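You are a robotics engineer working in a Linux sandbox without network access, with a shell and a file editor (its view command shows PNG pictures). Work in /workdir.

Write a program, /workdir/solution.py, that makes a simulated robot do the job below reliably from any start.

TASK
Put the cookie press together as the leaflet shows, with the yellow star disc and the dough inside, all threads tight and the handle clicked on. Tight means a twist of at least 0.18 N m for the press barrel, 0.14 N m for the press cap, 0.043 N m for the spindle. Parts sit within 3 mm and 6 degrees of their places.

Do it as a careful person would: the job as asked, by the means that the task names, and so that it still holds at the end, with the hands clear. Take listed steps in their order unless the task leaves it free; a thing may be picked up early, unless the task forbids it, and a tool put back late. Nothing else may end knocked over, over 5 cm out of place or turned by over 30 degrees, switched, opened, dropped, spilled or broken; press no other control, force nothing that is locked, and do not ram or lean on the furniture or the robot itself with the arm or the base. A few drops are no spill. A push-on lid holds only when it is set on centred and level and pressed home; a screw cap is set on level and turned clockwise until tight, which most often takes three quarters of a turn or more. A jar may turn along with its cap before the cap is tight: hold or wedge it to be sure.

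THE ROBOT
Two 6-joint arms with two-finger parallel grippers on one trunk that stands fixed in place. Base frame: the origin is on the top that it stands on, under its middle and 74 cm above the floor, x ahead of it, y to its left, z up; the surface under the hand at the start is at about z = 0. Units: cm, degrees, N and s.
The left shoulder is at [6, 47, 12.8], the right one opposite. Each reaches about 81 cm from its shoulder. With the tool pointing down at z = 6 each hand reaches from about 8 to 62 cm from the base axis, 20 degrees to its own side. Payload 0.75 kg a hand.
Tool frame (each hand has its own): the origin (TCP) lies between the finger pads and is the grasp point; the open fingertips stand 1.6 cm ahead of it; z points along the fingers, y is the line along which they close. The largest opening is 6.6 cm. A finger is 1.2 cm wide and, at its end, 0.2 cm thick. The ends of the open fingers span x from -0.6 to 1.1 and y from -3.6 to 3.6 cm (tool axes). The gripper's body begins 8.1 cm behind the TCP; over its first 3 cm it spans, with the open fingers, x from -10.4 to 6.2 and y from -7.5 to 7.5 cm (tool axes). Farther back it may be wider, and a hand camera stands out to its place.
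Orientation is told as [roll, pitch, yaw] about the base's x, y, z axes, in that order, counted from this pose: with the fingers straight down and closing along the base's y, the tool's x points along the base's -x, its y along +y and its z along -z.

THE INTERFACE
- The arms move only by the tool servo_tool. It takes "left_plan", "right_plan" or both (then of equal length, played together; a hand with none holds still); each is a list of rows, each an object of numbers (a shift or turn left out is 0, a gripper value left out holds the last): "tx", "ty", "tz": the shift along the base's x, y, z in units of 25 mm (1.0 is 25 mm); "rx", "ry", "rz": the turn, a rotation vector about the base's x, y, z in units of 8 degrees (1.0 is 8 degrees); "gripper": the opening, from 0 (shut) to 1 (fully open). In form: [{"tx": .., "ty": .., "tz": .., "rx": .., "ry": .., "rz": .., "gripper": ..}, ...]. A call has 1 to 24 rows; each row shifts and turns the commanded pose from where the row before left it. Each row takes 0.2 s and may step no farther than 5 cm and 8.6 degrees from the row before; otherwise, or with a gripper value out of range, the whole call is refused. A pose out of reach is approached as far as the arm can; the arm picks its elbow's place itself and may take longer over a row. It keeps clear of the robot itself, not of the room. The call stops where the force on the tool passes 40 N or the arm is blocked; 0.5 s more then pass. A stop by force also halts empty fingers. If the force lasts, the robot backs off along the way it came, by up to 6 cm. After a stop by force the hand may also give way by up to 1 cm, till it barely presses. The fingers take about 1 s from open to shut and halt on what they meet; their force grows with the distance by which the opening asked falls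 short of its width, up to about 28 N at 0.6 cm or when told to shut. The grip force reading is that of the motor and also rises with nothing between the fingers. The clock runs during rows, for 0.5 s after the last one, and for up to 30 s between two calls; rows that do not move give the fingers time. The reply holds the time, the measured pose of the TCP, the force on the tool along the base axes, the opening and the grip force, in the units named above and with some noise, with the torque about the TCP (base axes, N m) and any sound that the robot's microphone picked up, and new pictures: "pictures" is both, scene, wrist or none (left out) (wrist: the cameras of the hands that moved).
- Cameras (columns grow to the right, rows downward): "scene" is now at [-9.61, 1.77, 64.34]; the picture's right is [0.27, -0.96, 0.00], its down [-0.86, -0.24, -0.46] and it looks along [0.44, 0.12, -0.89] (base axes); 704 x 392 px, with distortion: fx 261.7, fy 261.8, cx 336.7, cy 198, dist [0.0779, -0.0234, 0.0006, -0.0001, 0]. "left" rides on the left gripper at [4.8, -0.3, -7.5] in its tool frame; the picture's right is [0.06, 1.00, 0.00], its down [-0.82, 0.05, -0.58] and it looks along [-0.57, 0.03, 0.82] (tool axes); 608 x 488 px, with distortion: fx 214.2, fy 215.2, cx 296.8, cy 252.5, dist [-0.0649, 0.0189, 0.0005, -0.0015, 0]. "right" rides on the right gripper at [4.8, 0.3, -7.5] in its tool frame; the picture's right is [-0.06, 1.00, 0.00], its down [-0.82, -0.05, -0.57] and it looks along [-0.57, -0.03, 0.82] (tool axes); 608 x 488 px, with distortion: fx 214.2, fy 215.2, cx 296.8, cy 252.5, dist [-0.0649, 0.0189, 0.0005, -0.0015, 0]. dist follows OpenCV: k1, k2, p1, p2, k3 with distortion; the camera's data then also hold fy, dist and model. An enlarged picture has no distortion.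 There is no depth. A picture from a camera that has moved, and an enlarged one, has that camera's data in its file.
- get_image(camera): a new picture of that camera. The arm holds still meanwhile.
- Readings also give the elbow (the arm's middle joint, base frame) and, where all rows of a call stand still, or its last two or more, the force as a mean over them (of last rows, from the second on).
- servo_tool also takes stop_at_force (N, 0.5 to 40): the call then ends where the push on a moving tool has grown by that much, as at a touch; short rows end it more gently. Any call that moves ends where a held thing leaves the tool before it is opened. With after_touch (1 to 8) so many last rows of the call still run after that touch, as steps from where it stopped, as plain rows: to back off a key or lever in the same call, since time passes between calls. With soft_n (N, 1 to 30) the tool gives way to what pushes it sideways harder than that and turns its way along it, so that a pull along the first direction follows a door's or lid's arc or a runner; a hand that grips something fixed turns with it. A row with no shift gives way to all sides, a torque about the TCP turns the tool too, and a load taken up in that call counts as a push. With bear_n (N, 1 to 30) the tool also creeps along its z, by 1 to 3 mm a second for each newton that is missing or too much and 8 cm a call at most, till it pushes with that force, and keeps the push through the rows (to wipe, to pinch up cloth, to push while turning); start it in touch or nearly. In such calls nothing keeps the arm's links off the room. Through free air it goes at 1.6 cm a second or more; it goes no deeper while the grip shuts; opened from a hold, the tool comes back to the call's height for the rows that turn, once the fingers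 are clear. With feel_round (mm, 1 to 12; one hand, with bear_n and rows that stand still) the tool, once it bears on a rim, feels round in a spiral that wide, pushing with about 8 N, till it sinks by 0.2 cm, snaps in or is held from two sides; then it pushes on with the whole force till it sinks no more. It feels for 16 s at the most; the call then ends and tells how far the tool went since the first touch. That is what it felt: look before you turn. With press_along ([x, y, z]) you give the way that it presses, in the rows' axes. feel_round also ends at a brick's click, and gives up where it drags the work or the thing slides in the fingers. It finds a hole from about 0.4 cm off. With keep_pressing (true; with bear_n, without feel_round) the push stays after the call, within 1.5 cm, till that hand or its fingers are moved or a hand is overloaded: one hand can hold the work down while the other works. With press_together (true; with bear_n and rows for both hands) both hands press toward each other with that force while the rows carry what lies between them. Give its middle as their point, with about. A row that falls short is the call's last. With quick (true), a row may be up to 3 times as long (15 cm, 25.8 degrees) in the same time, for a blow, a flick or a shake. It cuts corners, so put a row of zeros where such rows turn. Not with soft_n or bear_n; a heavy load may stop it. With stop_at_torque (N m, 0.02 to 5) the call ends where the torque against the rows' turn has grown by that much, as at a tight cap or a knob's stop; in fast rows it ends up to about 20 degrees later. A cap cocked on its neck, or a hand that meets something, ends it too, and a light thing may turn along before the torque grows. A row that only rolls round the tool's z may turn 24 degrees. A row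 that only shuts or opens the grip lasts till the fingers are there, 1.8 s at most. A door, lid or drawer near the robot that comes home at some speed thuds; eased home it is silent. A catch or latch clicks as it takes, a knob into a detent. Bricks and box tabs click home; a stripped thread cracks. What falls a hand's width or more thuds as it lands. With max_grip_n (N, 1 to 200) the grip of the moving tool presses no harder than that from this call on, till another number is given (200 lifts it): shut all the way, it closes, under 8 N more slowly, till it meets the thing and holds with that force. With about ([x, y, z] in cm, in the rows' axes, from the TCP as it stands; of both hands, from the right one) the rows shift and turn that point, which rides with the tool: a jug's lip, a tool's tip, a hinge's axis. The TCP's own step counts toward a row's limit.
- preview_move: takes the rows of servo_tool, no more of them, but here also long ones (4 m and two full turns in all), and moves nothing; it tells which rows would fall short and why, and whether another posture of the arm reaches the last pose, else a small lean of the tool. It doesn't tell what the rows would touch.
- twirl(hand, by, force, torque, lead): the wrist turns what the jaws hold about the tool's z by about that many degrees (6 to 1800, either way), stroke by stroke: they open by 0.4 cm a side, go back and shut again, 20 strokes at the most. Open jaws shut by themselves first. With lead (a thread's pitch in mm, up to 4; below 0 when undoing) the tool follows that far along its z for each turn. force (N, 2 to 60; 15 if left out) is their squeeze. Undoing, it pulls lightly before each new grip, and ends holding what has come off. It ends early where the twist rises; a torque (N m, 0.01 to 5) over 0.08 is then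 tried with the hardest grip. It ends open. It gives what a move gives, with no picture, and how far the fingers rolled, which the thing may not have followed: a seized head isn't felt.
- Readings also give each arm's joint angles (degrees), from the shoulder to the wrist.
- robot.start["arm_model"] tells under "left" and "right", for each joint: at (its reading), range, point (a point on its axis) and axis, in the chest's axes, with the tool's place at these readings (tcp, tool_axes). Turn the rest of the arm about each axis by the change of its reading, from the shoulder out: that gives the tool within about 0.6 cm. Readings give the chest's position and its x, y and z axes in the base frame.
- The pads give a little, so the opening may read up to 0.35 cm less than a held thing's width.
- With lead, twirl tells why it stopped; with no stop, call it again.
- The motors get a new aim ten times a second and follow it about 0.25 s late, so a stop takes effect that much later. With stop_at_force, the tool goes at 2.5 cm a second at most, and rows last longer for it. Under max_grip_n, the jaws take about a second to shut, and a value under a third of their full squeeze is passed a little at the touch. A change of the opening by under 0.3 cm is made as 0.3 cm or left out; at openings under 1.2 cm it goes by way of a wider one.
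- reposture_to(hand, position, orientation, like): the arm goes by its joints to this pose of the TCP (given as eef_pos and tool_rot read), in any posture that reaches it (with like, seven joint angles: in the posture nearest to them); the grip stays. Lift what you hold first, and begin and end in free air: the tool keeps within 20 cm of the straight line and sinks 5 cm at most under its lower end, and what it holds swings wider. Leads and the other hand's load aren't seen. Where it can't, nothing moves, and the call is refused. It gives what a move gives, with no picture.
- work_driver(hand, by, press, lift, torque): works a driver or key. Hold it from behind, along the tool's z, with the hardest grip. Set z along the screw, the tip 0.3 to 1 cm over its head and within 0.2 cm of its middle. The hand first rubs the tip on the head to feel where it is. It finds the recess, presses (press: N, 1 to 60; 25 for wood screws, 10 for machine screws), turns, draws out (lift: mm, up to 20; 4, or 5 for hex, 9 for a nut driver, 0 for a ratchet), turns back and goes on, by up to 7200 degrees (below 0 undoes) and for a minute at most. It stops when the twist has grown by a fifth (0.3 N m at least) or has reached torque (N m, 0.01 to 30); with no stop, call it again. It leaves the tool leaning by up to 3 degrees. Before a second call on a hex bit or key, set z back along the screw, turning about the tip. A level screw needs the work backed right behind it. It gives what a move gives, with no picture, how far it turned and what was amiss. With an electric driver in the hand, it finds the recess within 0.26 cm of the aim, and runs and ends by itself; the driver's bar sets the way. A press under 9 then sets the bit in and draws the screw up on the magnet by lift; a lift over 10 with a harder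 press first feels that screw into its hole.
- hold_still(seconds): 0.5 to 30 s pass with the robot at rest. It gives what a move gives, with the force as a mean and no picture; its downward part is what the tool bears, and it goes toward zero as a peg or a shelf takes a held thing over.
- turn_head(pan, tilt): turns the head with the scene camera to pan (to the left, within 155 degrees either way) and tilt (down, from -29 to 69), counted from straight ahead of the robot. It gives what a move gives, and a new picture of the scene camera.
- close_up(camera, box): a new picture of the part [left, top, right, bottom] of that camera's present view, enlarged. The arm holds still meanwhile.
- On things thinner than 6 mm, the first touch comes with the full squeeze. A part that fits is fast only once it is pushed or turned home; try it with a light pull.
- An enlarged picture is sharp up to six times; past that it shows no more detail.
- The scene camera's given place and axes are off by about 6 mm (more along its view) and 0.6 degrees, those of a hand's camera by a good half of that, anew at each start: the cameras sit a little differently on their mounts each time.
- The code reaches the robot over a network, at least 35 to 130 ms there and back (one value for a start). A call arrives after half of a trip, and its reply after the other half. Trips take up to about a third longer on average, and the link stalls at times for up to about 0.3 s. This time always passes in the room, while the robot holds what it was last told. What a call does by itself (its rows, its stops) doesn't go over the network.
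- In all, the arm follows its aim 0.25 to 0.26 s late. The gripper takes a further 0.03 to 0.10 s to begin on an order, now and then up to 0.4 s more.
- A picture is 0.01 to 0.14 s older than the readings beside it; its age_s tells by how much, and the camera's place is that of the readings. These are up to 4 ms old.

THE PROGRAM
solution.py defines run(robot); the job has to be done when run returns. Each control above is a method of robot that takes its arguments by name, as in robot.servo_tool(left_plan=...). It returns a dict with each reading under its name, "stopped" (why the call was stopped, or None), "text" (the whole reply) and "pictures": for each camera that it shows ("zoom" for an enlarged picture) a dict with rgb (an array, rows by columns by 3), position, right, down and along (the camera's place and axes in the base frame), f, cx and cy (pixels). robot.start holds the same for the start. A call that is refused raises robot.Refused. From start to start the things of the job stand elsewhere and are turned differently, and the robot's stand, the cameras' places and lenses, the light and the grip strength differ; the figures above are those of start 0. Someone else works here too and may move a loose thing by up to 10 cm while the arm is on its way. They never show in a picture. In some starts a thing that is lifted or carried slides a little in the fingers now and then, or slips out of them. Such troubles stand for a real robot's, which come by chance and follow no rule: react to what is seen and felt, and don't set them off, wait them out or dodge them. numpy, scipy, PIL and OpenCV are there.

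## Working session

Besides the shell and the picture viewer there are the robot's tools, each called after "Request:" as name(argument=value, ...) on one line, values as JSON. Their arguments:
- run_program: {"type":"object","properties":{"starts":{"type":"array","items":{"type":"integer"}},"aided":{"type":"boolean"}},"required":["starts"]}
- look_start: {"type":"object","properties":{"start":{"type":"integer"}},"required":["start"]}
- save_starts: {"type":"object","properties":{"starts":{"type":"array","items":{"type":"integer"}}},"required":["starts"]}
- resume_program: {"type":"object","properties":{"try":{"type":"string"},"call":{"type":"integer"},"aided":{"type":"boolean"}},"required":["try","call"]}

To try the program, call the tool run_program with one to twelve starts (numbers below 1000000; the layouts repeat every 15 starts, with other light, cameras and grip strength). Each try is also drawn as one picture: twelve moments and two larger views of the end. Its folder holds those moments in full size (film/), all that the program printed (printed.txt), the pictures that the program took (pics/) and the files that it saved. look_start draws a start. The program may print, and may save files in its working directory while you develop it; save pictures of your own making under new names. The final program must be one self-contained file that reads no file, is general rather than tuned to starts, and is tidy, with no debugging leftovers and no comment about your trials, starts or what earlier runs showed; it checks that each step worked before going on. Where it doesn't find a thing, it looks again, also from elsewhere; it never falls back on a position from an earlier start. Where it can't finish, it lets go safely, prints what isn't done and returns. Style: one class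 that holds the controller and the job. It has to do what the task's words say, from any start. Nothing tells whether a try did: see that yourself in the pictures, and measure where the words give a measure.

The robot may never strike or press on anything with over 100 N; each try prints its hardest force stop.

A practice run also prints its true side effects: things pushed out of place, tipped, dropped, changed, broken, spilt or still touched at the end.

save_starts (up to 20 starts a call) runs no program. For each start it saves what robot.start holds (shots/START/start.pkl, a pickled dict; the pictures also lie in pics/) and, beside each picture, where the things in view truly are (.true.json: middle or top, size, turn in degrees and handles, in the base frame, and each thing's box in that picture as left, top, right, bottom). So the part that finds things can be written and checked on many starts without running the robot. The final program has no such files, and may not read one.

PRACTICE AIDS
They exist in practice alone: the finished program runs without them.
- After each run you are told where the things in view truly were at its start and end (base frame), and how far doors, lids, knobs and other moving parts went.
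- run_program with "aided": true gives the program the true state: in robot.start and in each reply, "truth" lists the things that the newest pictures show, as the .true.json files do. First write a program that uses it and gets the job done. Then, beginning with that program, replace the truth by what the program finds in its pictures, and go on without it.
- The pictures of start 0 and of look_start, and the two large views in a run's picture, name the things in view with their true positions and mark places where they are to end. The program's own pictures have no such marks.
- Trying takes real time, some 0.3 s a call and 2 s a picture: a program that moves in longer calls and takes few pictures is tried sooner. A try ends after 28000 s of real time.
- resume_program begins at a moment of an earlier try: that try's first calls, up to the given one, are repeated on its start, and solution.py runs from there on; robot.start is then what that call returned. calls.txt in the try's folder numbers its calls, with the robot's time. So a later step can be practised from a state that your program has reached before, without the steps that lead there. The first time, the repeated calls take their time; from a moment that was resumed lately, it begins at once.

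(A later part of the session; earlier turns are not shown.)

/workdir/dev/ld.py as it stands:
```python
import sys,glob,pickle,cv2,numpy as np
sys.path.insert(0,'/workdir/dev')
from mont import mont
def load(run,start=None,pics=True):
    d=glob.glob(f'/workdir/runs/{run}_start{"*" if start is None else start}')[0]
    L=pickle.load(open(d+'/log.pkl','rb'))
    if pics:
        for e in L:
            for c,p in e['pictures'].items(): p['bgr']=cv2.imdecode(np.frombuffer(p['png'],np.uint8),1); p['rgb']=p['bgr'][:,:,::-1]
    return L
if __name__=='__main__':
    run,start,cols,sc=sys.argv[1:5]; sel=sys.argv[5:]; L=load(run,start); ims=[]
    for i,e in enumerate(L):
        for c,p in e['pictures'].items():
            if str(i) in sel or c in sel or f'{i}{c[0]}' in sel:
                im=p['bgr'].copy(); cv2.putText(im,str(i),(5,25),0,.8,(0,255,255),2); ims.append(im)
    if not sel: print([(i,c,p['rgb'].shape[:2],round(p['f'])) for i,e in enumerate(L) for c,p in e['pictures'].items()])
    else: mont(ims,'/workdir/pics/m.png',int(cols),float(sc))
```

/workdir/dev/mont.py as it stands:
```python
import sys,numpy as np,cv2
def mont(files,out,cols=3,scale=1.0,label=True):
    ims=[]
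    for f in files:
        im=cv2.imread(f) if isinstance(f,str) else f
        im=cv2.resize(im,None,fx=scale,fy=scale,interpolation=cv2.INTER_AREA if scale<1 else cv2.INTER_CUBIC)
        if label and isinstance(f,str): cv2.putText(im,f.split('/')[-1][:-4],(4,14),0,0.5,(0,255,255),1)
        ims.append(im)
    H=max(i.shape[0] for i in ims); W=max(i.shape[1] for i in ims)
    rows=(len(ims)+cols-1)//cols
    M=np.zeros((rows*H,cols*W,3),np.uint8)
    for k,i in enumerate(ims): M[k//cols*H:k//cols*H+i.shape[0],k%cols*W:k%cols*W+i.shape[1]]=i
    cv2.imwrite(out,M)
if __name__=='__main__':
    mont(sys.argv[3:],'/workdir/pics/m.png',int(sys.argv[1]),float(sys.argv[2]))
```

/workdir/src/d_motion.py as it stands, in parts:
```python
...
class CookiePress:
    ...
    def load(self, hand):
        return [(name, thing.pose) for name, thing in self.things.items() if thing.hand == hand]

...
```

Request:
run_program(starts=[15,16,17,18,19,20,21,22], aided=true)

```text
start 15: the program ran to its end; ended at 102 s after 77 calls; force stops 0; side effects: none; picture: runs/034_start15/film.png
truly, at the start (base frame, cm): press foot ring middle [16.3, 6.3, 1.4], turned -105.0 degrees; star disc middle [-0.5, 21.3, 2.4], turned -69.0 degrees; dough log middle [11.2, 30.2, 3.6], turned -85.0 degrees; piston middle [19.3, -5.3, 1.4], turned -88.0 degrees; press barrel middle [19.2, 19.3, 2.5], turned -171.0 degrees; press cap middle [4.5, -26.0, 1.3], turned -122.0 degrees; spindle middle [18.4, -12.6, 5.8], turned -94.0 degrees; press handle middle [30.5, -0.5, 1.2], turned -127.0 degrees; dough saucer middle [20.5, 33.0, 0.4], turned -90.0 degrees; leaflet middle [47.1, -15.8, 13.3], turned -90.0 degrees; flower disc middle [-0.6, 29.1, 2.4], turned -89.0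 degrees; disc board middle [-0.5, 21.3, 1.1], turned -89.0 degrees; spindle block middle [18.4, -12.6, 1.8], turned -94.0 degrees
truly, at the end (base frame, cm): press foot ring middle [16.3, 6.3, 1.4], turned -105.0 degrees; star disc middle [-0.5, 21.3, 2.4], turned -69.0 degrees; dough log middle [11.2, 30.2, 3.6], turned -85.0 degrees; piston middle [19.3, -5.3, 1.4], turned -88.0 degrees; press barrel middle [19.2, 19.3, 2.5], turned -171.0 degrees; press cap middle [4.5, -26.0, 1.3], turned -122.0 degrees; spindle middle [18.4, -12.6, 5.8], turned -94.0 degrees; press handle middle [30.5, -0.5, 1.2], turned -127.0 degrees; dough saucer middle [20.5, 33.0, 0.4], turned -90.0 degrees; flower disc middle [-0.6, 29.1, 2.4], turned -89.0 degrees; disc board middle [-0.5, 21.3, 1.1], turned -89.0 degrees; spindle block middle [18.4, -12.6, 1.8], turned -94.0 degrees

start 16: the program ran to its end; ended at 97 s after 76 calls; force stops 0; side effects: none; picture: runs/034_start16/film.png
truly, at the start (base frame, cm): press foot ring middle [22.8, -0.5, 1.4], turned -103.0 degrees; star disc middle [3.3, 24.2, 2.4], turned -88.0 degrees; dough log middle [35.5, 18.4, 3.6], turned -166.0 degrees; piston middle [1.1, -34.3, 1.4], turned -134.0 degrees; press barrel middle [26.0, 13.2, 2.5], turned 118.0 degrees; press cap middle [17.6, -20.9, 1.3], turned -20.0 degrees; spindle middle [7.9, -13.8, 5.8], turned -64.0 degrees; press handle middle [16.1, -33.0, 1.2], turned 69.0 degrees; leaflet middle [43.5, -19.8, 13.3], turned -90.0 degrees; dough saucer middle [20.5, 33.0, 0.4], turned -90.0 degrees; flower disc middle [5.7, 31.6, 2.4], turned -108.0 degrees; spindle block middle [7.9, -13.9, 1.8], turned -64.0 degrees; disc board middle [3.3, 24.2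, 1.1], turned -108.0 degrees; ribbon disc middle [0.9, 16.8, 2.4], turned -68.0 degrees
truly, at the end (base frame, cm): press foot ring middle [22.8, -0.5, 1.4], turned -103.0 degrees; star disc middle [3.3, 24.2, 2.4], turned -88.0 degrees; dough log middle [35.5, 18.4, 3.6], turned -166.0 degrees; piston middle [1.1, -34.3, 1.4], turned -134.0 degrees; press barrel middle [26.0, 13.2, 2.5], turned 118.0 degrees; press cap middle [17.6, -20.9, 1.3], turned -20.0 degrees; spindle middle [7.9, -13.8, 5.8], turned -64.0 degrees; press handle middle [16.1, -33.0, 1.2], turned 69.0 degrees; dough saucer middle [20.5, 33.0, 0.4], turned -90.0 degrees; flower disc middle [5.7, 31.6, 2.4], turned -108.0 degrees; leaflet middle [43.5, -19.8, 13.3], turned -90.0 degrees; disc board middle [3.3, 24.2, 1.1], turned -108.0 degrees

start 17: the program ran to its end; ended at 85 s after 74 calls; force stops 0; side effects: none; picture: runs/034_start17/film.png
truly, at the start (base frame, cm): press foot ring middle [12.8, -2.9, 1.4], turned -146.0 degrees; star disc middle [2.4, 22.5, 2.4], turned -61.0 degrees; dough log middle [12.9, 14.5, 3.6], turned -16.0 degrees; piston middle [12.4, -29.6, 1.4], turned 55.0 degrees; press barrel middle [34.0, 11.2, 2.5], turned 44.0 degrees; press cap middle [19.8, -44.3, 1.3], turned -5.0 degrees; spindle middle [17.2, -16.7, 5.8], turned -82.0 degrees; press handle middle [20.9, -34.4, 1.2], turned -118.0 degrees; leaflet middle [45.7, -30.0, 13.3], turned -81.0 degrees; spindle block middle [17.2, -16.7, 1.8], turned -82.0 degrees; dough saucer middle [20.5, 33.0, 0.4], turned -90.0 degrees; ribbon disc middle [3.7, 14.8, 2.4], turned -41.0 degrees; disc board middle [2.4, 22.5, 1.1], turned -81.0 degrees; flower disc middle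 [1.2, 30.2, 2.4], turned -81.0 degrees
truly, at the end (base frame, cm): press foot ring middle [12.8, -2.9, 1.4], turned -146.0 degrees; star disc middle [2.4, 22.5, 2.4], turned -61.0 degrees; dough log middle [12.9, 14.5, 3.6], turned -16.0 degrees; piston middle [12.4, -29.6, 1.4], turned 55.0 degrees; press barrel middle [34.0, 11.2, 2.5], turned 44.0 degrees; press cap middle [19.8, -44.3, 1.3], turned -5.0 degrees; spindle middle [17.2, -16.7, 5.8], turned -82.0 degrees; press handle middle [20.9, -34.4, 1.2], turned -118.0 degrees; dough saucer middle [20.5, 33.0, 0.4], turned -90.0 degrees; leaflet middle [45.7, -30.0, 13.3], turned -81.0 degrees; flower disc middle [1.2, 30.2, 2.4], turned -81.0 degrees; spindle block middle [17.2, -16.7, 1.8], turned -82.0 degrees; disc board middle [2.4, 22.5, 1.1], turned -81.0 degrees

start 18: the program ran to its end; ended at 92 s after 77 calls; force stops 0; side effects: none; picture: runs/034_start18/film.png
truly, at the start (base frame, cm): press foot ring middle [18.4, -1.5, 1.4], turned 106.0 degrees; star disc middle [14.3, 19.5, 2.4], turned -66.0 degrees; dough log middle [21.5, 21.7, 2.0], turned 152.0 degrees; piston middle [2.3, -26.7, 1.4], turned 66.0 degrees; press barrel middle [30.1, 9.2, 2.5], turned -82.0 degrees; press cap middle [17.3, -34.0, 1.3], turned -45.0 degrees; spindle middle [19.5, -20.0, 5.8], turned -90.0 degrees; press handle middle [11.4, -14.2, 1.2], turned -115.0 degrees; leaflet middle [40.5, -32.4, 13.3], turned -72.0 degrees; spindle block middle [19.5, -20.0, 1.8], turned -90.0 degrees; ribbon disc middle [14.8, 11.7, 2.4], turned -46.0 degrees; dough saucer middle [27.6, 32.9, 0.4], turned -87.0 degrees; disc board middle [14.3, 19.5, 1.1], turned -86.0 degrees; flower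 disc middle [13.8, 27.3, 2.4], turned -86.0 degrees
truly, at the end (base frame, cm): press foot ring middle [18.4, -1.5, 1.4], turned 106.0 degrees; star disc middle [14.3, 19.5, 2.4], turned -66.0 degrees; dough log middle [21.5, 21.7, 2.0], turned 152.0 degrees; piston middle [2.3, -26.7, 1.4], turned 66.0 degrees; press barrel middle [30.1, 9.2, 2.5], turned -82.0 degrees; press cap middle [17.3, -34.0, 1.3], turned -45.0 degrees; spindle middle [19.5, -20.0, 5.8], turned -90.0 degrees; press handle middle [11.4, -14.2, 1.2], turned -115.0 degrees; leaflet middle [40.5, -32.4, 13.3], turned -72.0 degrees; dough saucer middle [27.6, 32.9, 0.4], turned -87.0 degrees; flower disc middle [13.8, 27.3, 2.4], turned -86.0 degrees; spindle block middle [19.5, -20.0, 1.8], turned -90.0 degrees; disc board middle [14.3, 19.5, 1.1], turned -86.0 degrees; ribbon disc middle [14.8, 11.7, 2.4], turned -46.0 degrees

start 19: the program ran to its end; ended at 87 s after 75 calls; force stops 0; side effects: none; picture: runs/034_start19/film.png
truly, at the start (base frame, cm): press foot ring middle [12.7, -7.3, 1.4], turned -158.0 degrees; star disc middle [1.3, 20.6, 2.4], turned -69.0 degrees; dough log middle [32.4, 16.0, 3.6], turned -49.0 degrees; piston middle [26.3, -13.9, 1.4], turned -57.0 degrees; press barrel middle [19.7, 19.6, 2.5], turned 114.0 degrees; press cap middle [4.4, -21.4, 1.3], turned 17.0 degrees; spindle middle [16.6, -23.1, 5.8], turned -64.0 degrees; press handle middle [21.2, -40.3, 1.2], turned 170.0 degrees; leaflet middle [48.3, -18.7, 13.3], turned -85.0 degrees; dough saucer middle [20.5, 33.0, 0.4], turned -90.0 degrees; spindle block middle [16.6, -23.1, 1.8], turned -64.0 degrees; ribbon disc middle [1.5, 12.8, 2.4], turned -49.0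 degrees; disc board middle [1.3, 20.6, 1.1], turned -89.0 degrees; flower disc middle [1.1, 28.4, 2.4], turned -89.0 degrees
truly, at the end (base frame, cm): press foot ring middle [12.7, -7.3, 1.4], turned -158.0 degrees; star disc middle [1.3, 20.6, 2.4], turned -69.0 degrees; dough log middle [32.4, 16.0, 3.6], turned -49.0 degrees; piston middle [26.3, -13.9, 1.4], turned -57.0 degrees; press barrel middle [19.7, 19.6, 2.5], turned 114.0 degrees; press cap middle [4.4, -21.4, 1.3], turned 17.0 degrees; spindle middle [16.6, -23.1, 5.8], turned -64.0 degrees; press handle middle [21.2, -40.3, 1.2], turned 170.0 degrees; dough saucer middle [20.5, 33.0, 0.4], turned -90.0 degrees; spindle block middle [16.6, -23.1, 1.8], turned -64.0 degrees; flower disc middle [1.1, 28.4, 2.4], turned -89.0 degrees; disc board middle [1.3, 20.6, 1.1], turned -89.0 degrees; leaflet middle [48.3, -18.7, 13.3], turned -85.0 degrees

start 20: the program ran to its end; ended at 88 s after 76 calls; force stops 0; side effects: none; picture: runs/034_start20/film.png
truly, at the start (base frame, cm): press foot ring middle [0.2, -13.5, 1.4], turned 174.0 degrees; star disc middle [-0.8, 22.1, 2.4], turned -71.0 degrees; dough log middle [36.5, 33.0, 3.6], turned 110.0 degrees; piston middle [25.9, -29.0, 1.4], turned 50.0 degrees; press barrel middle [14.6, 12.5, 2.5], turned 135.0 degrees; press cap middle [-0.3, -30.1, 1.3], turned 67.0 degrees; spindle middle [13.0, -20.8, 5.8], turned -86.0 degrees; press handle middle [27.6, -4.6, 1.2], turned 73.0 degrees; leaflet middle [45.1, -18.5, 13.3], turned -91.0 degrees; spindle block middle [13.0, -20.8, 1.8], turned -86.0 degrees; dough saucer middle [20.5, 33.0, 0.4], turned -90.0 degrees; ribbon disc middle [-0.9, 14.3, 2.4],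 turned -51.0 degrees; disc board middle [-0.8, 22.1, 1.1], turned -91.0 degrees; flower disc middle [-0.6, 29.9, 2.4], turned -91.0 degrees
truly, at the end (base frame, cm): press foot ring middle [0.2, -13.5, 1.4], turned 174.0 degrees; star disc middle [-0.8, 22.1, 2.4], turned -71.0 degrees; dough log middle [36.5, 33.0, 3.6], turned 110.0 degrees; piston middle [25.9, -29.0, 1.4], turned 50.0 degrees; press barrel middle [14.6, 12.5, 2.5], turned 135.0 degrees; press cap middle [-0.3, -30.1, 1.3], turned 67.0 degrees; spindle middle [13.0, -20.8, 5.8], turned -86.0 degrees; press handle middle [27.6, -4.6, 1.2], turned 73.0 degrees; dough saucer middle [20.5, 33.0, 0.4], turned -90.0 degrees; flower disc middle [-0.6, 29.9, 2.4], turned -91.0 degrees; spindle block middle [13.0, -20.8, 1.8], turned -86.0 degrees; leaflet middle [45.1, -18.5, 13.3], turned -91.0 degrees; disc board middle [-0.8, 22.1, 1.1], turned -91.0 degrees

start 21: the program ran to its end; ended at 89 s after 75 calls; force stops 0; side effects: none; picture: runs/034_start21/film.png
truly, at the start (base frame, cm): press foot ring middle [27.4, 11.3, 1.4], turned 144.0 degrees; star disc middle [-4.3, 20.3, 2.4], turned -79.0 degrees; dough log middle [15.6, 22.4, 2.0], turned -23.0 degrees; piston middle [11.9, -32.2, 1.4], turned -33.0 degrees; press barrel middle [14.4, 14.2, 2.5], turned -175.0 degrees; press cap middle [-6.0, -26.4, 1.3], turned -83.0 degrees; spindle middle [17.3, -15.2, 5.8], turned -95.0 degrees; press handle middle [7.0, -21.8, 1.2], turned 34.0 degrees; leaflet middle [34.5, -29.6, 13.3], turned -94.0 degrees; dough saucer middle [18.9, 33.1, 0.4], turned -102.0 degrees; flower disc middle [-3.1, 28.0, 2.4], turned -99.0 degrees
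truly, at the end (base frame, cm): press foot ring middle [27.4, 11.3, 1.4], turned 144.0 degrees; star disc middle [-4.3, 20.3, 2.4], turned -79.0 degrees; dough log middle [15.6, 22.4, 2.0], turned -23.0 degrees; piston middle [11.9, -32.2, 1.4], turned -33.0 degrees; press barrel middle [14.4, 14.2, 2.5], turned -175.0 degrees; press cap middle [-6.0, -26.4, 1.3], turned -83.0 degrees; spindle middle [17.3, -15.2, 5.8], turned -95.0 degrees; press handle middle [7.0, -21.8, 1.2], turned 34.0 degrees; leaflet middle [34.5, -29.6, 13.3], turned -94.0 degrees; dough saucer middle [18.9, 33.1, 0.4], turned -102.0 degrees; flower disc middle [-3.1, 28.0, 2.4], turned -99.0 degrees; spindle block middle [17.3, -15.2, 1.8], turned -95.0 degrees

start 22: the program ran to its end; ended at 87 s after 74 calls; force stops 0; side effects: none; picture: runs/034_start22/film.png
truly, at the start (base frame, cm): press foot ring middle [21.6, -12.8, 1.4], turned 102.0 degrees; star disc middle [8.8, 17.6, 2.4], turned -66.0 degrees; dough log middle [26.9, 20.8, 3.6], turned -8.0 degrees; piston middle [24.5, -31.8, 1.4], turned 1.0 degrees; press barrel middle [31.9, 8.2, 2.5], turned -36.0 degrees; press cap middle [5.4, -28.8, 1.3], turned 80.0 degrees; spindle middle [9.3, -13.4, 5.8], turned -104.0 degrees; press handle middle [22.5, -40.7, 1.2], turned 9.0 degrees; leaflet middle [41.6, -31.3, 13.3], turned -85.0 degrees; ribbon disc middle [9.4, 9.8, 2.4], turned -46.0 degrees; dough saucer middle [20.5, 33.0, 0.4], turned -90.0 degrees; disc board middle [8.8, 17.6, 1.1], turned -86.0 degrees; flower disc middle [8.3, 25.4, 2.4], turned -86.0 degrees; spindle block middle [9.3, -13.4, 1.8], turned -104.0 degrees
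truly, at the end (base frame, cm): press foot ring middle [21.6, -12.8, 1.4], turned 102.0 degrees; star disc middle [8.8, 17.6, 2.4], turned -66.0 degrees; dough log middle [26.9, 20.8, 3.6], turned -8.0 degrees; piston middle [24.5, -31.8, 1.4], turned 1.0 degrees; press barrel middle [31.9, 8.2, 2.5], turned -36.0 degrees; press cap middle [5.4, -28.8, 1.3], turned 80.0 degrees; spindle middle [9.3, -13.4, 5.8], turned -104.0 degrees; press handle middle [22.5, -40.7, 1.2], turned 9.0 degrees; dough saucer middle [20.5, 33.0, 0.4], turned -90.0 degrees; leaflet middle [41.6, -31.3, 13.3], turned -85.0 degrees; flower disc middle [8.3, 25.4, 2.4], turned -86.0 degrees; disc board middle [8.8, 17.6, 1.1], turned -86.0 degrees; spindle block middle [9.3, -13.4, 1.8], turned -104.0 degrees
```

Request:
run_program(starts=[23,24,25,26,27,28,29], aided=true)

```text
start 23: the program ran to its end; ended at 85 s after 74 calls; force stops 0; side effects: none; picture: runs/035_start23/film.png
truly, at the start (base frame, cm): press foot ring middle [12.6, -2.1, 1.4], turned 27.0 degrees; star disc middle [2.0, 21.6, 2.4], turned -85.0 degrees; dough log middle [20.9, 30.5, 4.2], turned -116.0 degrees; piston middle [27.4, -0.6, 1.4], turned -130.0 degrees; press barrel middle [28.2, 11.3, 2.5], turned -64.0 degrees; press cap middle [4.0, -24.6, 1.3], turned -159.0 degrees; spindle middle [17.4, -13.6, 5.8], turned -63.0 degrees; press handle middle [24.2, -32.3, 1.2], turned -69.0 degrees; spindle block middle [17.4, -13.6, 1.8], turned -63.0 degrees; dough saucer middle [17.8, 32.1, 0.4], turned -70.0 degrees; leaflet middle [47.7, -28.3, 13.3], turned -90.0 degrees; flower disc middle [4.0, 29.2, 2.4], turned -105.0 degrees; ribbon disc middle [-0.1, 14.1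, 2.4], turned -65.0 degrees; disc board middle [2.0, 21.6, 1.1], turned -105.0 degrees
truly, at the end (base frame, cm): press foot ring middle [12.6, -2.1, 1.4], turned 27.0 degrees; star disc middle [2.0, 21.6, 2.4], turned -85.0 degrees; dough log middle [20.9, 30.5, 4.2], turned -116.0 degrees; piston middle [27.4, -0.6, 1.4], turned -130.0 degrees; press barrel middle [28.2, 11.3, 2.5], turned -64.0 degrees; press cap middle [4.0, -24.6, 1.3], turned -159.0 degrees; spindle middle [17.4, -13.6, 5.8], turned -63.0 degrees; press handle middle [24.2, -32.3, 1.2], turned -69.0 degrees; dough saucer middle [17.8, 32.1, 0.4], turned -70.0 degrees; flower disc middle [4.0, 29.2, 2.4], turned -105.0 degrees; leaflet middle [47.7, -28.3, 13.3], turned -90.0 degrees; disc board middle [2.0, 21.6, 1.1], turned -105.0 degrees; spindle block middle [17.4, -13.6, 1.8], turned -63.0 degrees

start 24: the program ran to its end; ended at 87 s after 75 calls; force stops 0; side effects: none; picture: runs/035_start24/film.png
truly, at the start (base frame, cm): press foot ring middle [17.1, -30.5, 1.4], turned 161.0 degrees; star disc middle [7.9, 15.6, 2.4], turned -69.0 degrees; dough log middle [19.8, 33.1, 4.2], turned 97.0 degrees; piston middle [16.7, -10.7, 1.4], turned -56.0 degrees; press barrel middle [22.3, 9.6, 2.5], turned 96.0 degrees; press cap middle [5.2, -12.0, 1.3], turned -129.0 degrees; spindle middle [29.5, -10.6, 5.8], turned -97.0 degrees; press handle middle [14.5, -1.8, 1.2], turned 63.0 degrees; leaflet middle [47.6, -21.8, 13.3], turned -96.0 degrees; spindle block middle [29.4, -10.6, 1.8], turned -97.0 degrees; ribbon disc middle [8.0, 7.8, 2.4], turned -49.0 degrees; disc board middle [7.9, 15.6, 1.1], turned -89.0 degrees; flower disc middle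 [7.8, 23.4, 2.4], turned -89.0 degrees; dough saucer middle [22.3, 35.7, 0.4], turned -50.0 degrees
truly, at the end (base frame, cm): press foot ring middle [17.1, -30.5, 1.4], turned 161.0 degrees; star disc middle [7.9, 15.6, 2.4], turned -69.0 degrees; dough log middle [19.8, 33.1, 4.2], turned 97.0 degrees; piston middle [16.7, -10.7, 1.4], turned -56.0 degrees; press barrel middle [22.3, 9.6, 2.5], turned 96.0 degrees; press cap middle [5.2, -12.0, 1.3], turned -129.0 degrees; spindle middle [29.5, -10.6, 5.8], turned -97.0 degrees; press handle middle [14.5, -1.8, 1.2], turned 63.0 degrees; dough saucer middle [22.3, 35.7, 0.4], turned -50.0 degrees; flower disc middle [7.8, 23.4, 2.4], turned -89.0 degrees; leaflet middle [47.6, -21.8, 13.3], turned -96.0 degrees; disc board middle [7.9, 15.6, 1.1], turned -89.0 degrees

start 25: the program ran to its end; ended at 92 s after 75 calls; force stops 0; side effects: none; picture: runs/035_start25/film.png
truly, at the start (base frame, cm): press foot ring middle [31.9, 3.7, 1.4], turned 92.0 degrees; star disc middle [5.1, 18.8, 2.4], turned -75.0 degrees; dough log middle [21.5, 32.0, 2.0], turned 46.0 degrees; piston middle [3.8, -10.1, 1.4], turned -27.0 degrees; press barrel middle [14.4, -3.5, 2.5], turned 91.0 degrees; press cap middle [16.2, -30.1, 1.3], turned 85.0 degrees; spindle middle [22.5, -21.1, 5.8], turned -92.0 degrees; press handle middle [5.3, -25.9, 1.2], turned 138.0 degrees; dough saucer middle [29.7, 23.0, 0.4], turned -124.0 degrees; spindle block middle [22.5, -21.1, 1.8], turned -92.0 degrees; leaflet middle [39.4, -33.7, 13.3], turned -85.0 degrees; ribbon disc middle [4.3, 11.0, 2.4], turned -55.0 degrees; disc board middle [5.1, 18.8, 1.1], turned -95.0 degrees; flower disc middle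 [5.8, 26.6, 2.4], turned -95.0 degrees
truly, at the end (base frame, cm): press foot ring middle [31.9, 3.7, 1.4], turned 92.0 degrees; star disc middle [5.1, 18.8, 2.4], turned -75.0 degrees; dough log middle [21.5, 32.0, 2.0], turned 46.0 degrees; piston middle [3.8, -10.1, 1.4], turned -27.0 degrees; press barrel middle [14.4, -3.5, 2.5], turned 91.0 degrees; press cap middle [16.2, -30.1, 1.3], turned 85.0 degrees; spindle middle [22.5, -21.1, 5.8], turned -92.0 degrees; press handle middle [5.3, -25.9, 1.2], turned 138.0 degrees; leaflet middle [39.4, -33.7, 13.3], turned -85.0 degrees; flower disc middle [5.8, 26.6, 2.4], turned -95.0 degrees; spindle block middle [22.5, -21.1, 1.8], turned -92.0 degrees; dough saucer middle [29.7, 23.0, 0.4], turned -124.0 degrees; disc board middle [5.1, 18.8, 1.1], turned -95.0 degrees

start 26: the program ran to its end; ended at 95 s after 78 calls; force stops 0; side effects: none; picture: runs/035_start26/film.png
truly, at the start (base frame, cm): press foot ring middle [17.0, 3.1, 1.4], turned -27.0 degrees; star disc middle [0.9, 23.2, 2.4], turned -65.0 degrees; dough log middle [34.3, 9.9, 3.6], turned -59.0 degrees; piston middle [17.6, -36.7, 1.4], turned -160.0 degrees; press barrel middle [15.4, 18.7, 2.5], turned -12.0 degrees; press cap middle [15.0, -24.6, 1.3], turned -173.0 degrees; spindle middle [19.0, -8.5, 5.8], turned -112.0 degrees; press handle middle [4.5, -26.0, 1.2], turned 102.0 degrees; leaflet middle [38.4, -24.8, 13.3], turned -78.0 degrees; spindle block middle [19.0, -8.5, 1.8], turned -112.0 degrees; dough saucer middle [15.5, 33.0, 0.4], turned -90.0 degrees; flower disc middle [0.2, 30.9, 2.4], turned -85.0 degrees; ribbon disc middle [1.6, 15.4, 2.4], turned -45.0 degrees; disc board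 middle [0.9, 23.2, 1.1], turned -85.0 degrees
truly, at the end (base frame, cm): press foot ring middle [17.0, 3.1, 1.4], turned -27.0 degrees; star disc middle [0.9, 23.2, 2.4], turned -65.0 degrees; dough log middle [34.3, 9.9, 3.6], turned -59.0 degrees; piston middle [17.6, -36.7, 1.4], turned -160.0 degrees; press barrel middle [15.4, 18.7, 2.5], turned -12.0 degrees; press cap middle [15.0, -24.6, 1.3], turned -173.0 degrees; spindle middle [19.0, -8.5, 5.8], turned -112.0 degrees; press handle middle [4.5, -26.0, 1.2], turned 102.0 degrees; dough saucer middle [15.5, 33.0, 0.4], turned -90.0 degrees; leaflet middle [38.4, -24.8, 13.3], turned -78.0 degrees; flower disc middle [0.2, 30.9, 2.4], turned -85.0 degrees; disc board middle [0.9, 23.2, 1.1], turned -85.0 degrees

start 27: the program ran to its end; ended at 92 s after 76 calls; force stops 0; side effects: none; picture: runs/035_start27/film.png
truly, at the start (base frame, cm): press foot ring middle [14.5, 7.1, 1.4], turned 143.0 degrees; star disc middle [1.4, 20.5, 2.4], turned -83.0 degrees; dough log middle [17.6, -4.1, 3.6], turned -143.0 degrees; piston middle [29.7, 3.3, 1.4], turned 79.0 degrees; press barrel middle [14.6, 21.3, 2.5], turned -79.0 degrees; press cap middle [1.2, -25.3, 1.3], turned 18.0 degrees; spindle middle [19.2, -24.5, 5.8], turned -64.0 degrees; press handle middle [16.4, -14.2, 1.2], turned -4.0 degrees; leaflet middle [47.6, -13.9, 13.3], turned -81.0 degrees; spindle block middle [19.2, -24.5, 1.8], turned -64.0 degrees; dough saucer middle [20.5, 33.0, 0.4], turned -90.0 degrees; flower disc middle [3.1, 28.1, 2.4], turned -103.0 degrees; ribbon disc middle [-0.3, 12.9, 2.4], turned -63.0 degrees; disc board middle [1.4, 20.5, 1.1], turned -103.0 degrees
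truly, at the end (base frame, cm): press foot ring middle [14.5, 7.1, 1.4], turned 143.0 degrees; star disc middle [1.4, 20.5, 2.4], turned -83.0 degrees; dough log middle [17.6, -4.1, 3.6], turned -143.0 degrees; piston middle [30.9, 11.5, 1.4], turned 79.0 degrees; press barrel middle [14.6, 21.3, 2.5], turned -79.0 degrees; press cap middle [1.2, -25.3, 1.3], turned 18.0 degrees; spindle middle [19.2, -24.5, 5.8], turned -64.0 degrees; press handle middle [16.4, -14.2, 1.2], turned -4.0 degrees; dough saucer middle [20.5, 33.0, 0.4], turned -90.0 degrees; spindle block middle [19.2, -24.5, 1.8], turned -64.0 degrees; flower disc middle [3.1, 28.1, 2.4], turned -103.0 degrees; disc board middle [1.4, 20.5, 1.1], turned -103.0 degrees

start 28: the program ran to its end; ended at 101 s after 79 calls; force stops 0; side effects: none; picture: runs/035_start28/film.png
truly, at the start (base frame, cm): press foot ring middle [25.1, 1.8, 1.4], turned -126.0 degrees; star disc middle [2.9, 19.2, 2.4], turned -90.0 degrees; dough log middle [18.4, 25.6, 2.0], turned 126.0 degrees; piston middle [11.2, 2.1, 1.4], turned -29.0 degrees; press barrel middle [26.8, 18.4, 2.5], turned -23.0 degrees; press cap middle [22.8, -32.5, 1.3], turned 73.0 degrees; spindle middle [17.3, -21.6, 5.8], turned -72.0 degrees; press handle middle [2.8, -11.3, 1.2], turned -82.0 degrees; leaflet middle [45.7, -30.4, 13.3], turned -105.0 degrees; spindle block middle [17.3, -21.6, 1.8], turned -72.0 degrees; dough saucer middle [28.6, 32.8, 0.4], turned -68.0 degrees; flower disc middle [5.6, 26.5, 2.4], turned -110.0 degrees; disc board middle [2.9, 19.2, 1.1], turned -110.0 degrees; ribbon disc middle [0.2, 11.9, 2.4], turned -70.0 degrees
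truly, at the end (base frame, cm): press foot ring middle [25.1, 1.8, 1.4], turned -126.0 degrees; star disc middle [2.9, 19.2, 2.4], turned -90.0 degrees; dough log middle [18.4, 25.6, 2.0], turned 126.0 degrees; piston middle [11.2, 2.1, 1.4], turned -29.0 degrees; press barrel middle [26.8, 18.4, 2.5], turned -23.0 degrees; press cap middle [22.8, -32.5, 1.3], turned 73.0 degrees; spindle middle [17.3, -21.6, 5.8], turned -72.0 degrees; press handle middle [2.8, -11.3, 1.2], turned -82.0 degrees; dough saucer middle [28.6, 32.8, 0.4], turned -68.0 degrees; leaflet middle [45.7, -30.4, 13.3], turned -105.0 degrees; flower disc middle [5.6, 26.5, 2.4], turned -110.0 degrees; spindle block middle [17.3, -21.6, 1.8], turned -72.0 degrees; disc board middle [2.9, 19.2, 1.1], turned -110.0 degrees

start 29: the program ran to its end; ended at 88 s after 74 calls; force stops 0; side effects: none; picture: runs/035_start29/film.png
truly, at the start (base frame, cm): press foot ring middle [24.4, 0.6, 1.4], turned -105.0 degrees; star disc middle [7.3, 24.0, 2.4], turned -59.0 degrees; dough log middle [10.3, 4.7, 3.6], turned -85.0 degrees; piston middle [6.9, -16.2, 1.4], turned -142.0 degrees; press barrel middle [22.8, 17.4, 2.5], turned 86.0 degrees; press cap middle [3.8, -31.2, 1.3], turned 59.0 degrees; spindle middle [22.5, -21.8, 5.8], turned -63.0 degrees; press handle middle [14.7, -31.2, 1.2], turned -139.0 degrees; leaflet middle [45.6, -20.8, 13.3], turned -86.0 degrees; spindle block middle [22.5, -21.8, 1.8], turned -63.0 degrees; ribbon disc middle [8.8, 16.3, 2.4], turned -39.0 degrees; dough saucer middle [20.5, 33.0, 0.4], turned -90.0 degrees; disc board middle [7.3, 24.0, 1.1], turned -79.0 degrees; flower disc middle [5.8, 31.6, 2.4], turned -79.0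 degrees
truly, at the end (base frame, cm): press foot ring middle [24.4, 0.6, 1.4], turned -105.0 degrees; star disc middle [7.3, 24.0, 2.4], turned -59.0 degrees; dough log middle [10.3, 4.7, 3.6], turned -85.0 degrees; piston middle [6.9, -16.2, 1.4], turned -142.0 degrees; press barrel middle [22.8, 17.4, 2.5], turned 86.0 degrees; press cap middle [3.8, -31.2, 1.3], turned 59.0 degrees; spindle middle [22.5, -21.8, 5.8], turned -63.0 degrees; press handle middle [14.7, -31.2, 1.2], turned -139.0 degrees; dough saucer middle [20.5, 33.0, 0.4], turned -90.0 degrees; flower disc middle [5.8, 31.6, 2.4], turned -79.0 degrees; spindle block middle [22.5, -21.8, 1.8], turned -63.0 degrees; disc board middle [7.3, 24.0, 1.1], turned -79.0 degrees; leaflet middle [45.6, -20.8, 13.3], turned -86.0 degrees; ribbon disc middle [8.8, 16.3, 2.4], turned -39.0 degrees
```

```bash
cd /workdir/dev
cat > v1.py <<'EOF'
from ld import *
S=[(('034' if s<23 else '035'),s) for s in range(15,30)]
ims=[];b=[];hb=[]
for r,s in S:
    L=load(r,s); P=[(e['name'],c,p) for e in L for c,p in e['pictures'].items()]
    ims.append([p for n,c,p in P if n=='turn_head'][0]['bgr'][:330,80:640])
    z=[p for n,c,p in P if c=='zoom']; b.append(z[4]['bgr'][:,157:547])
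mont(ims,'../pics/m.png',3,0.85); mont(b,'../pics/m2.png',5,0.8)
EOF
python3 v1.py
```

```text
(no output)
```

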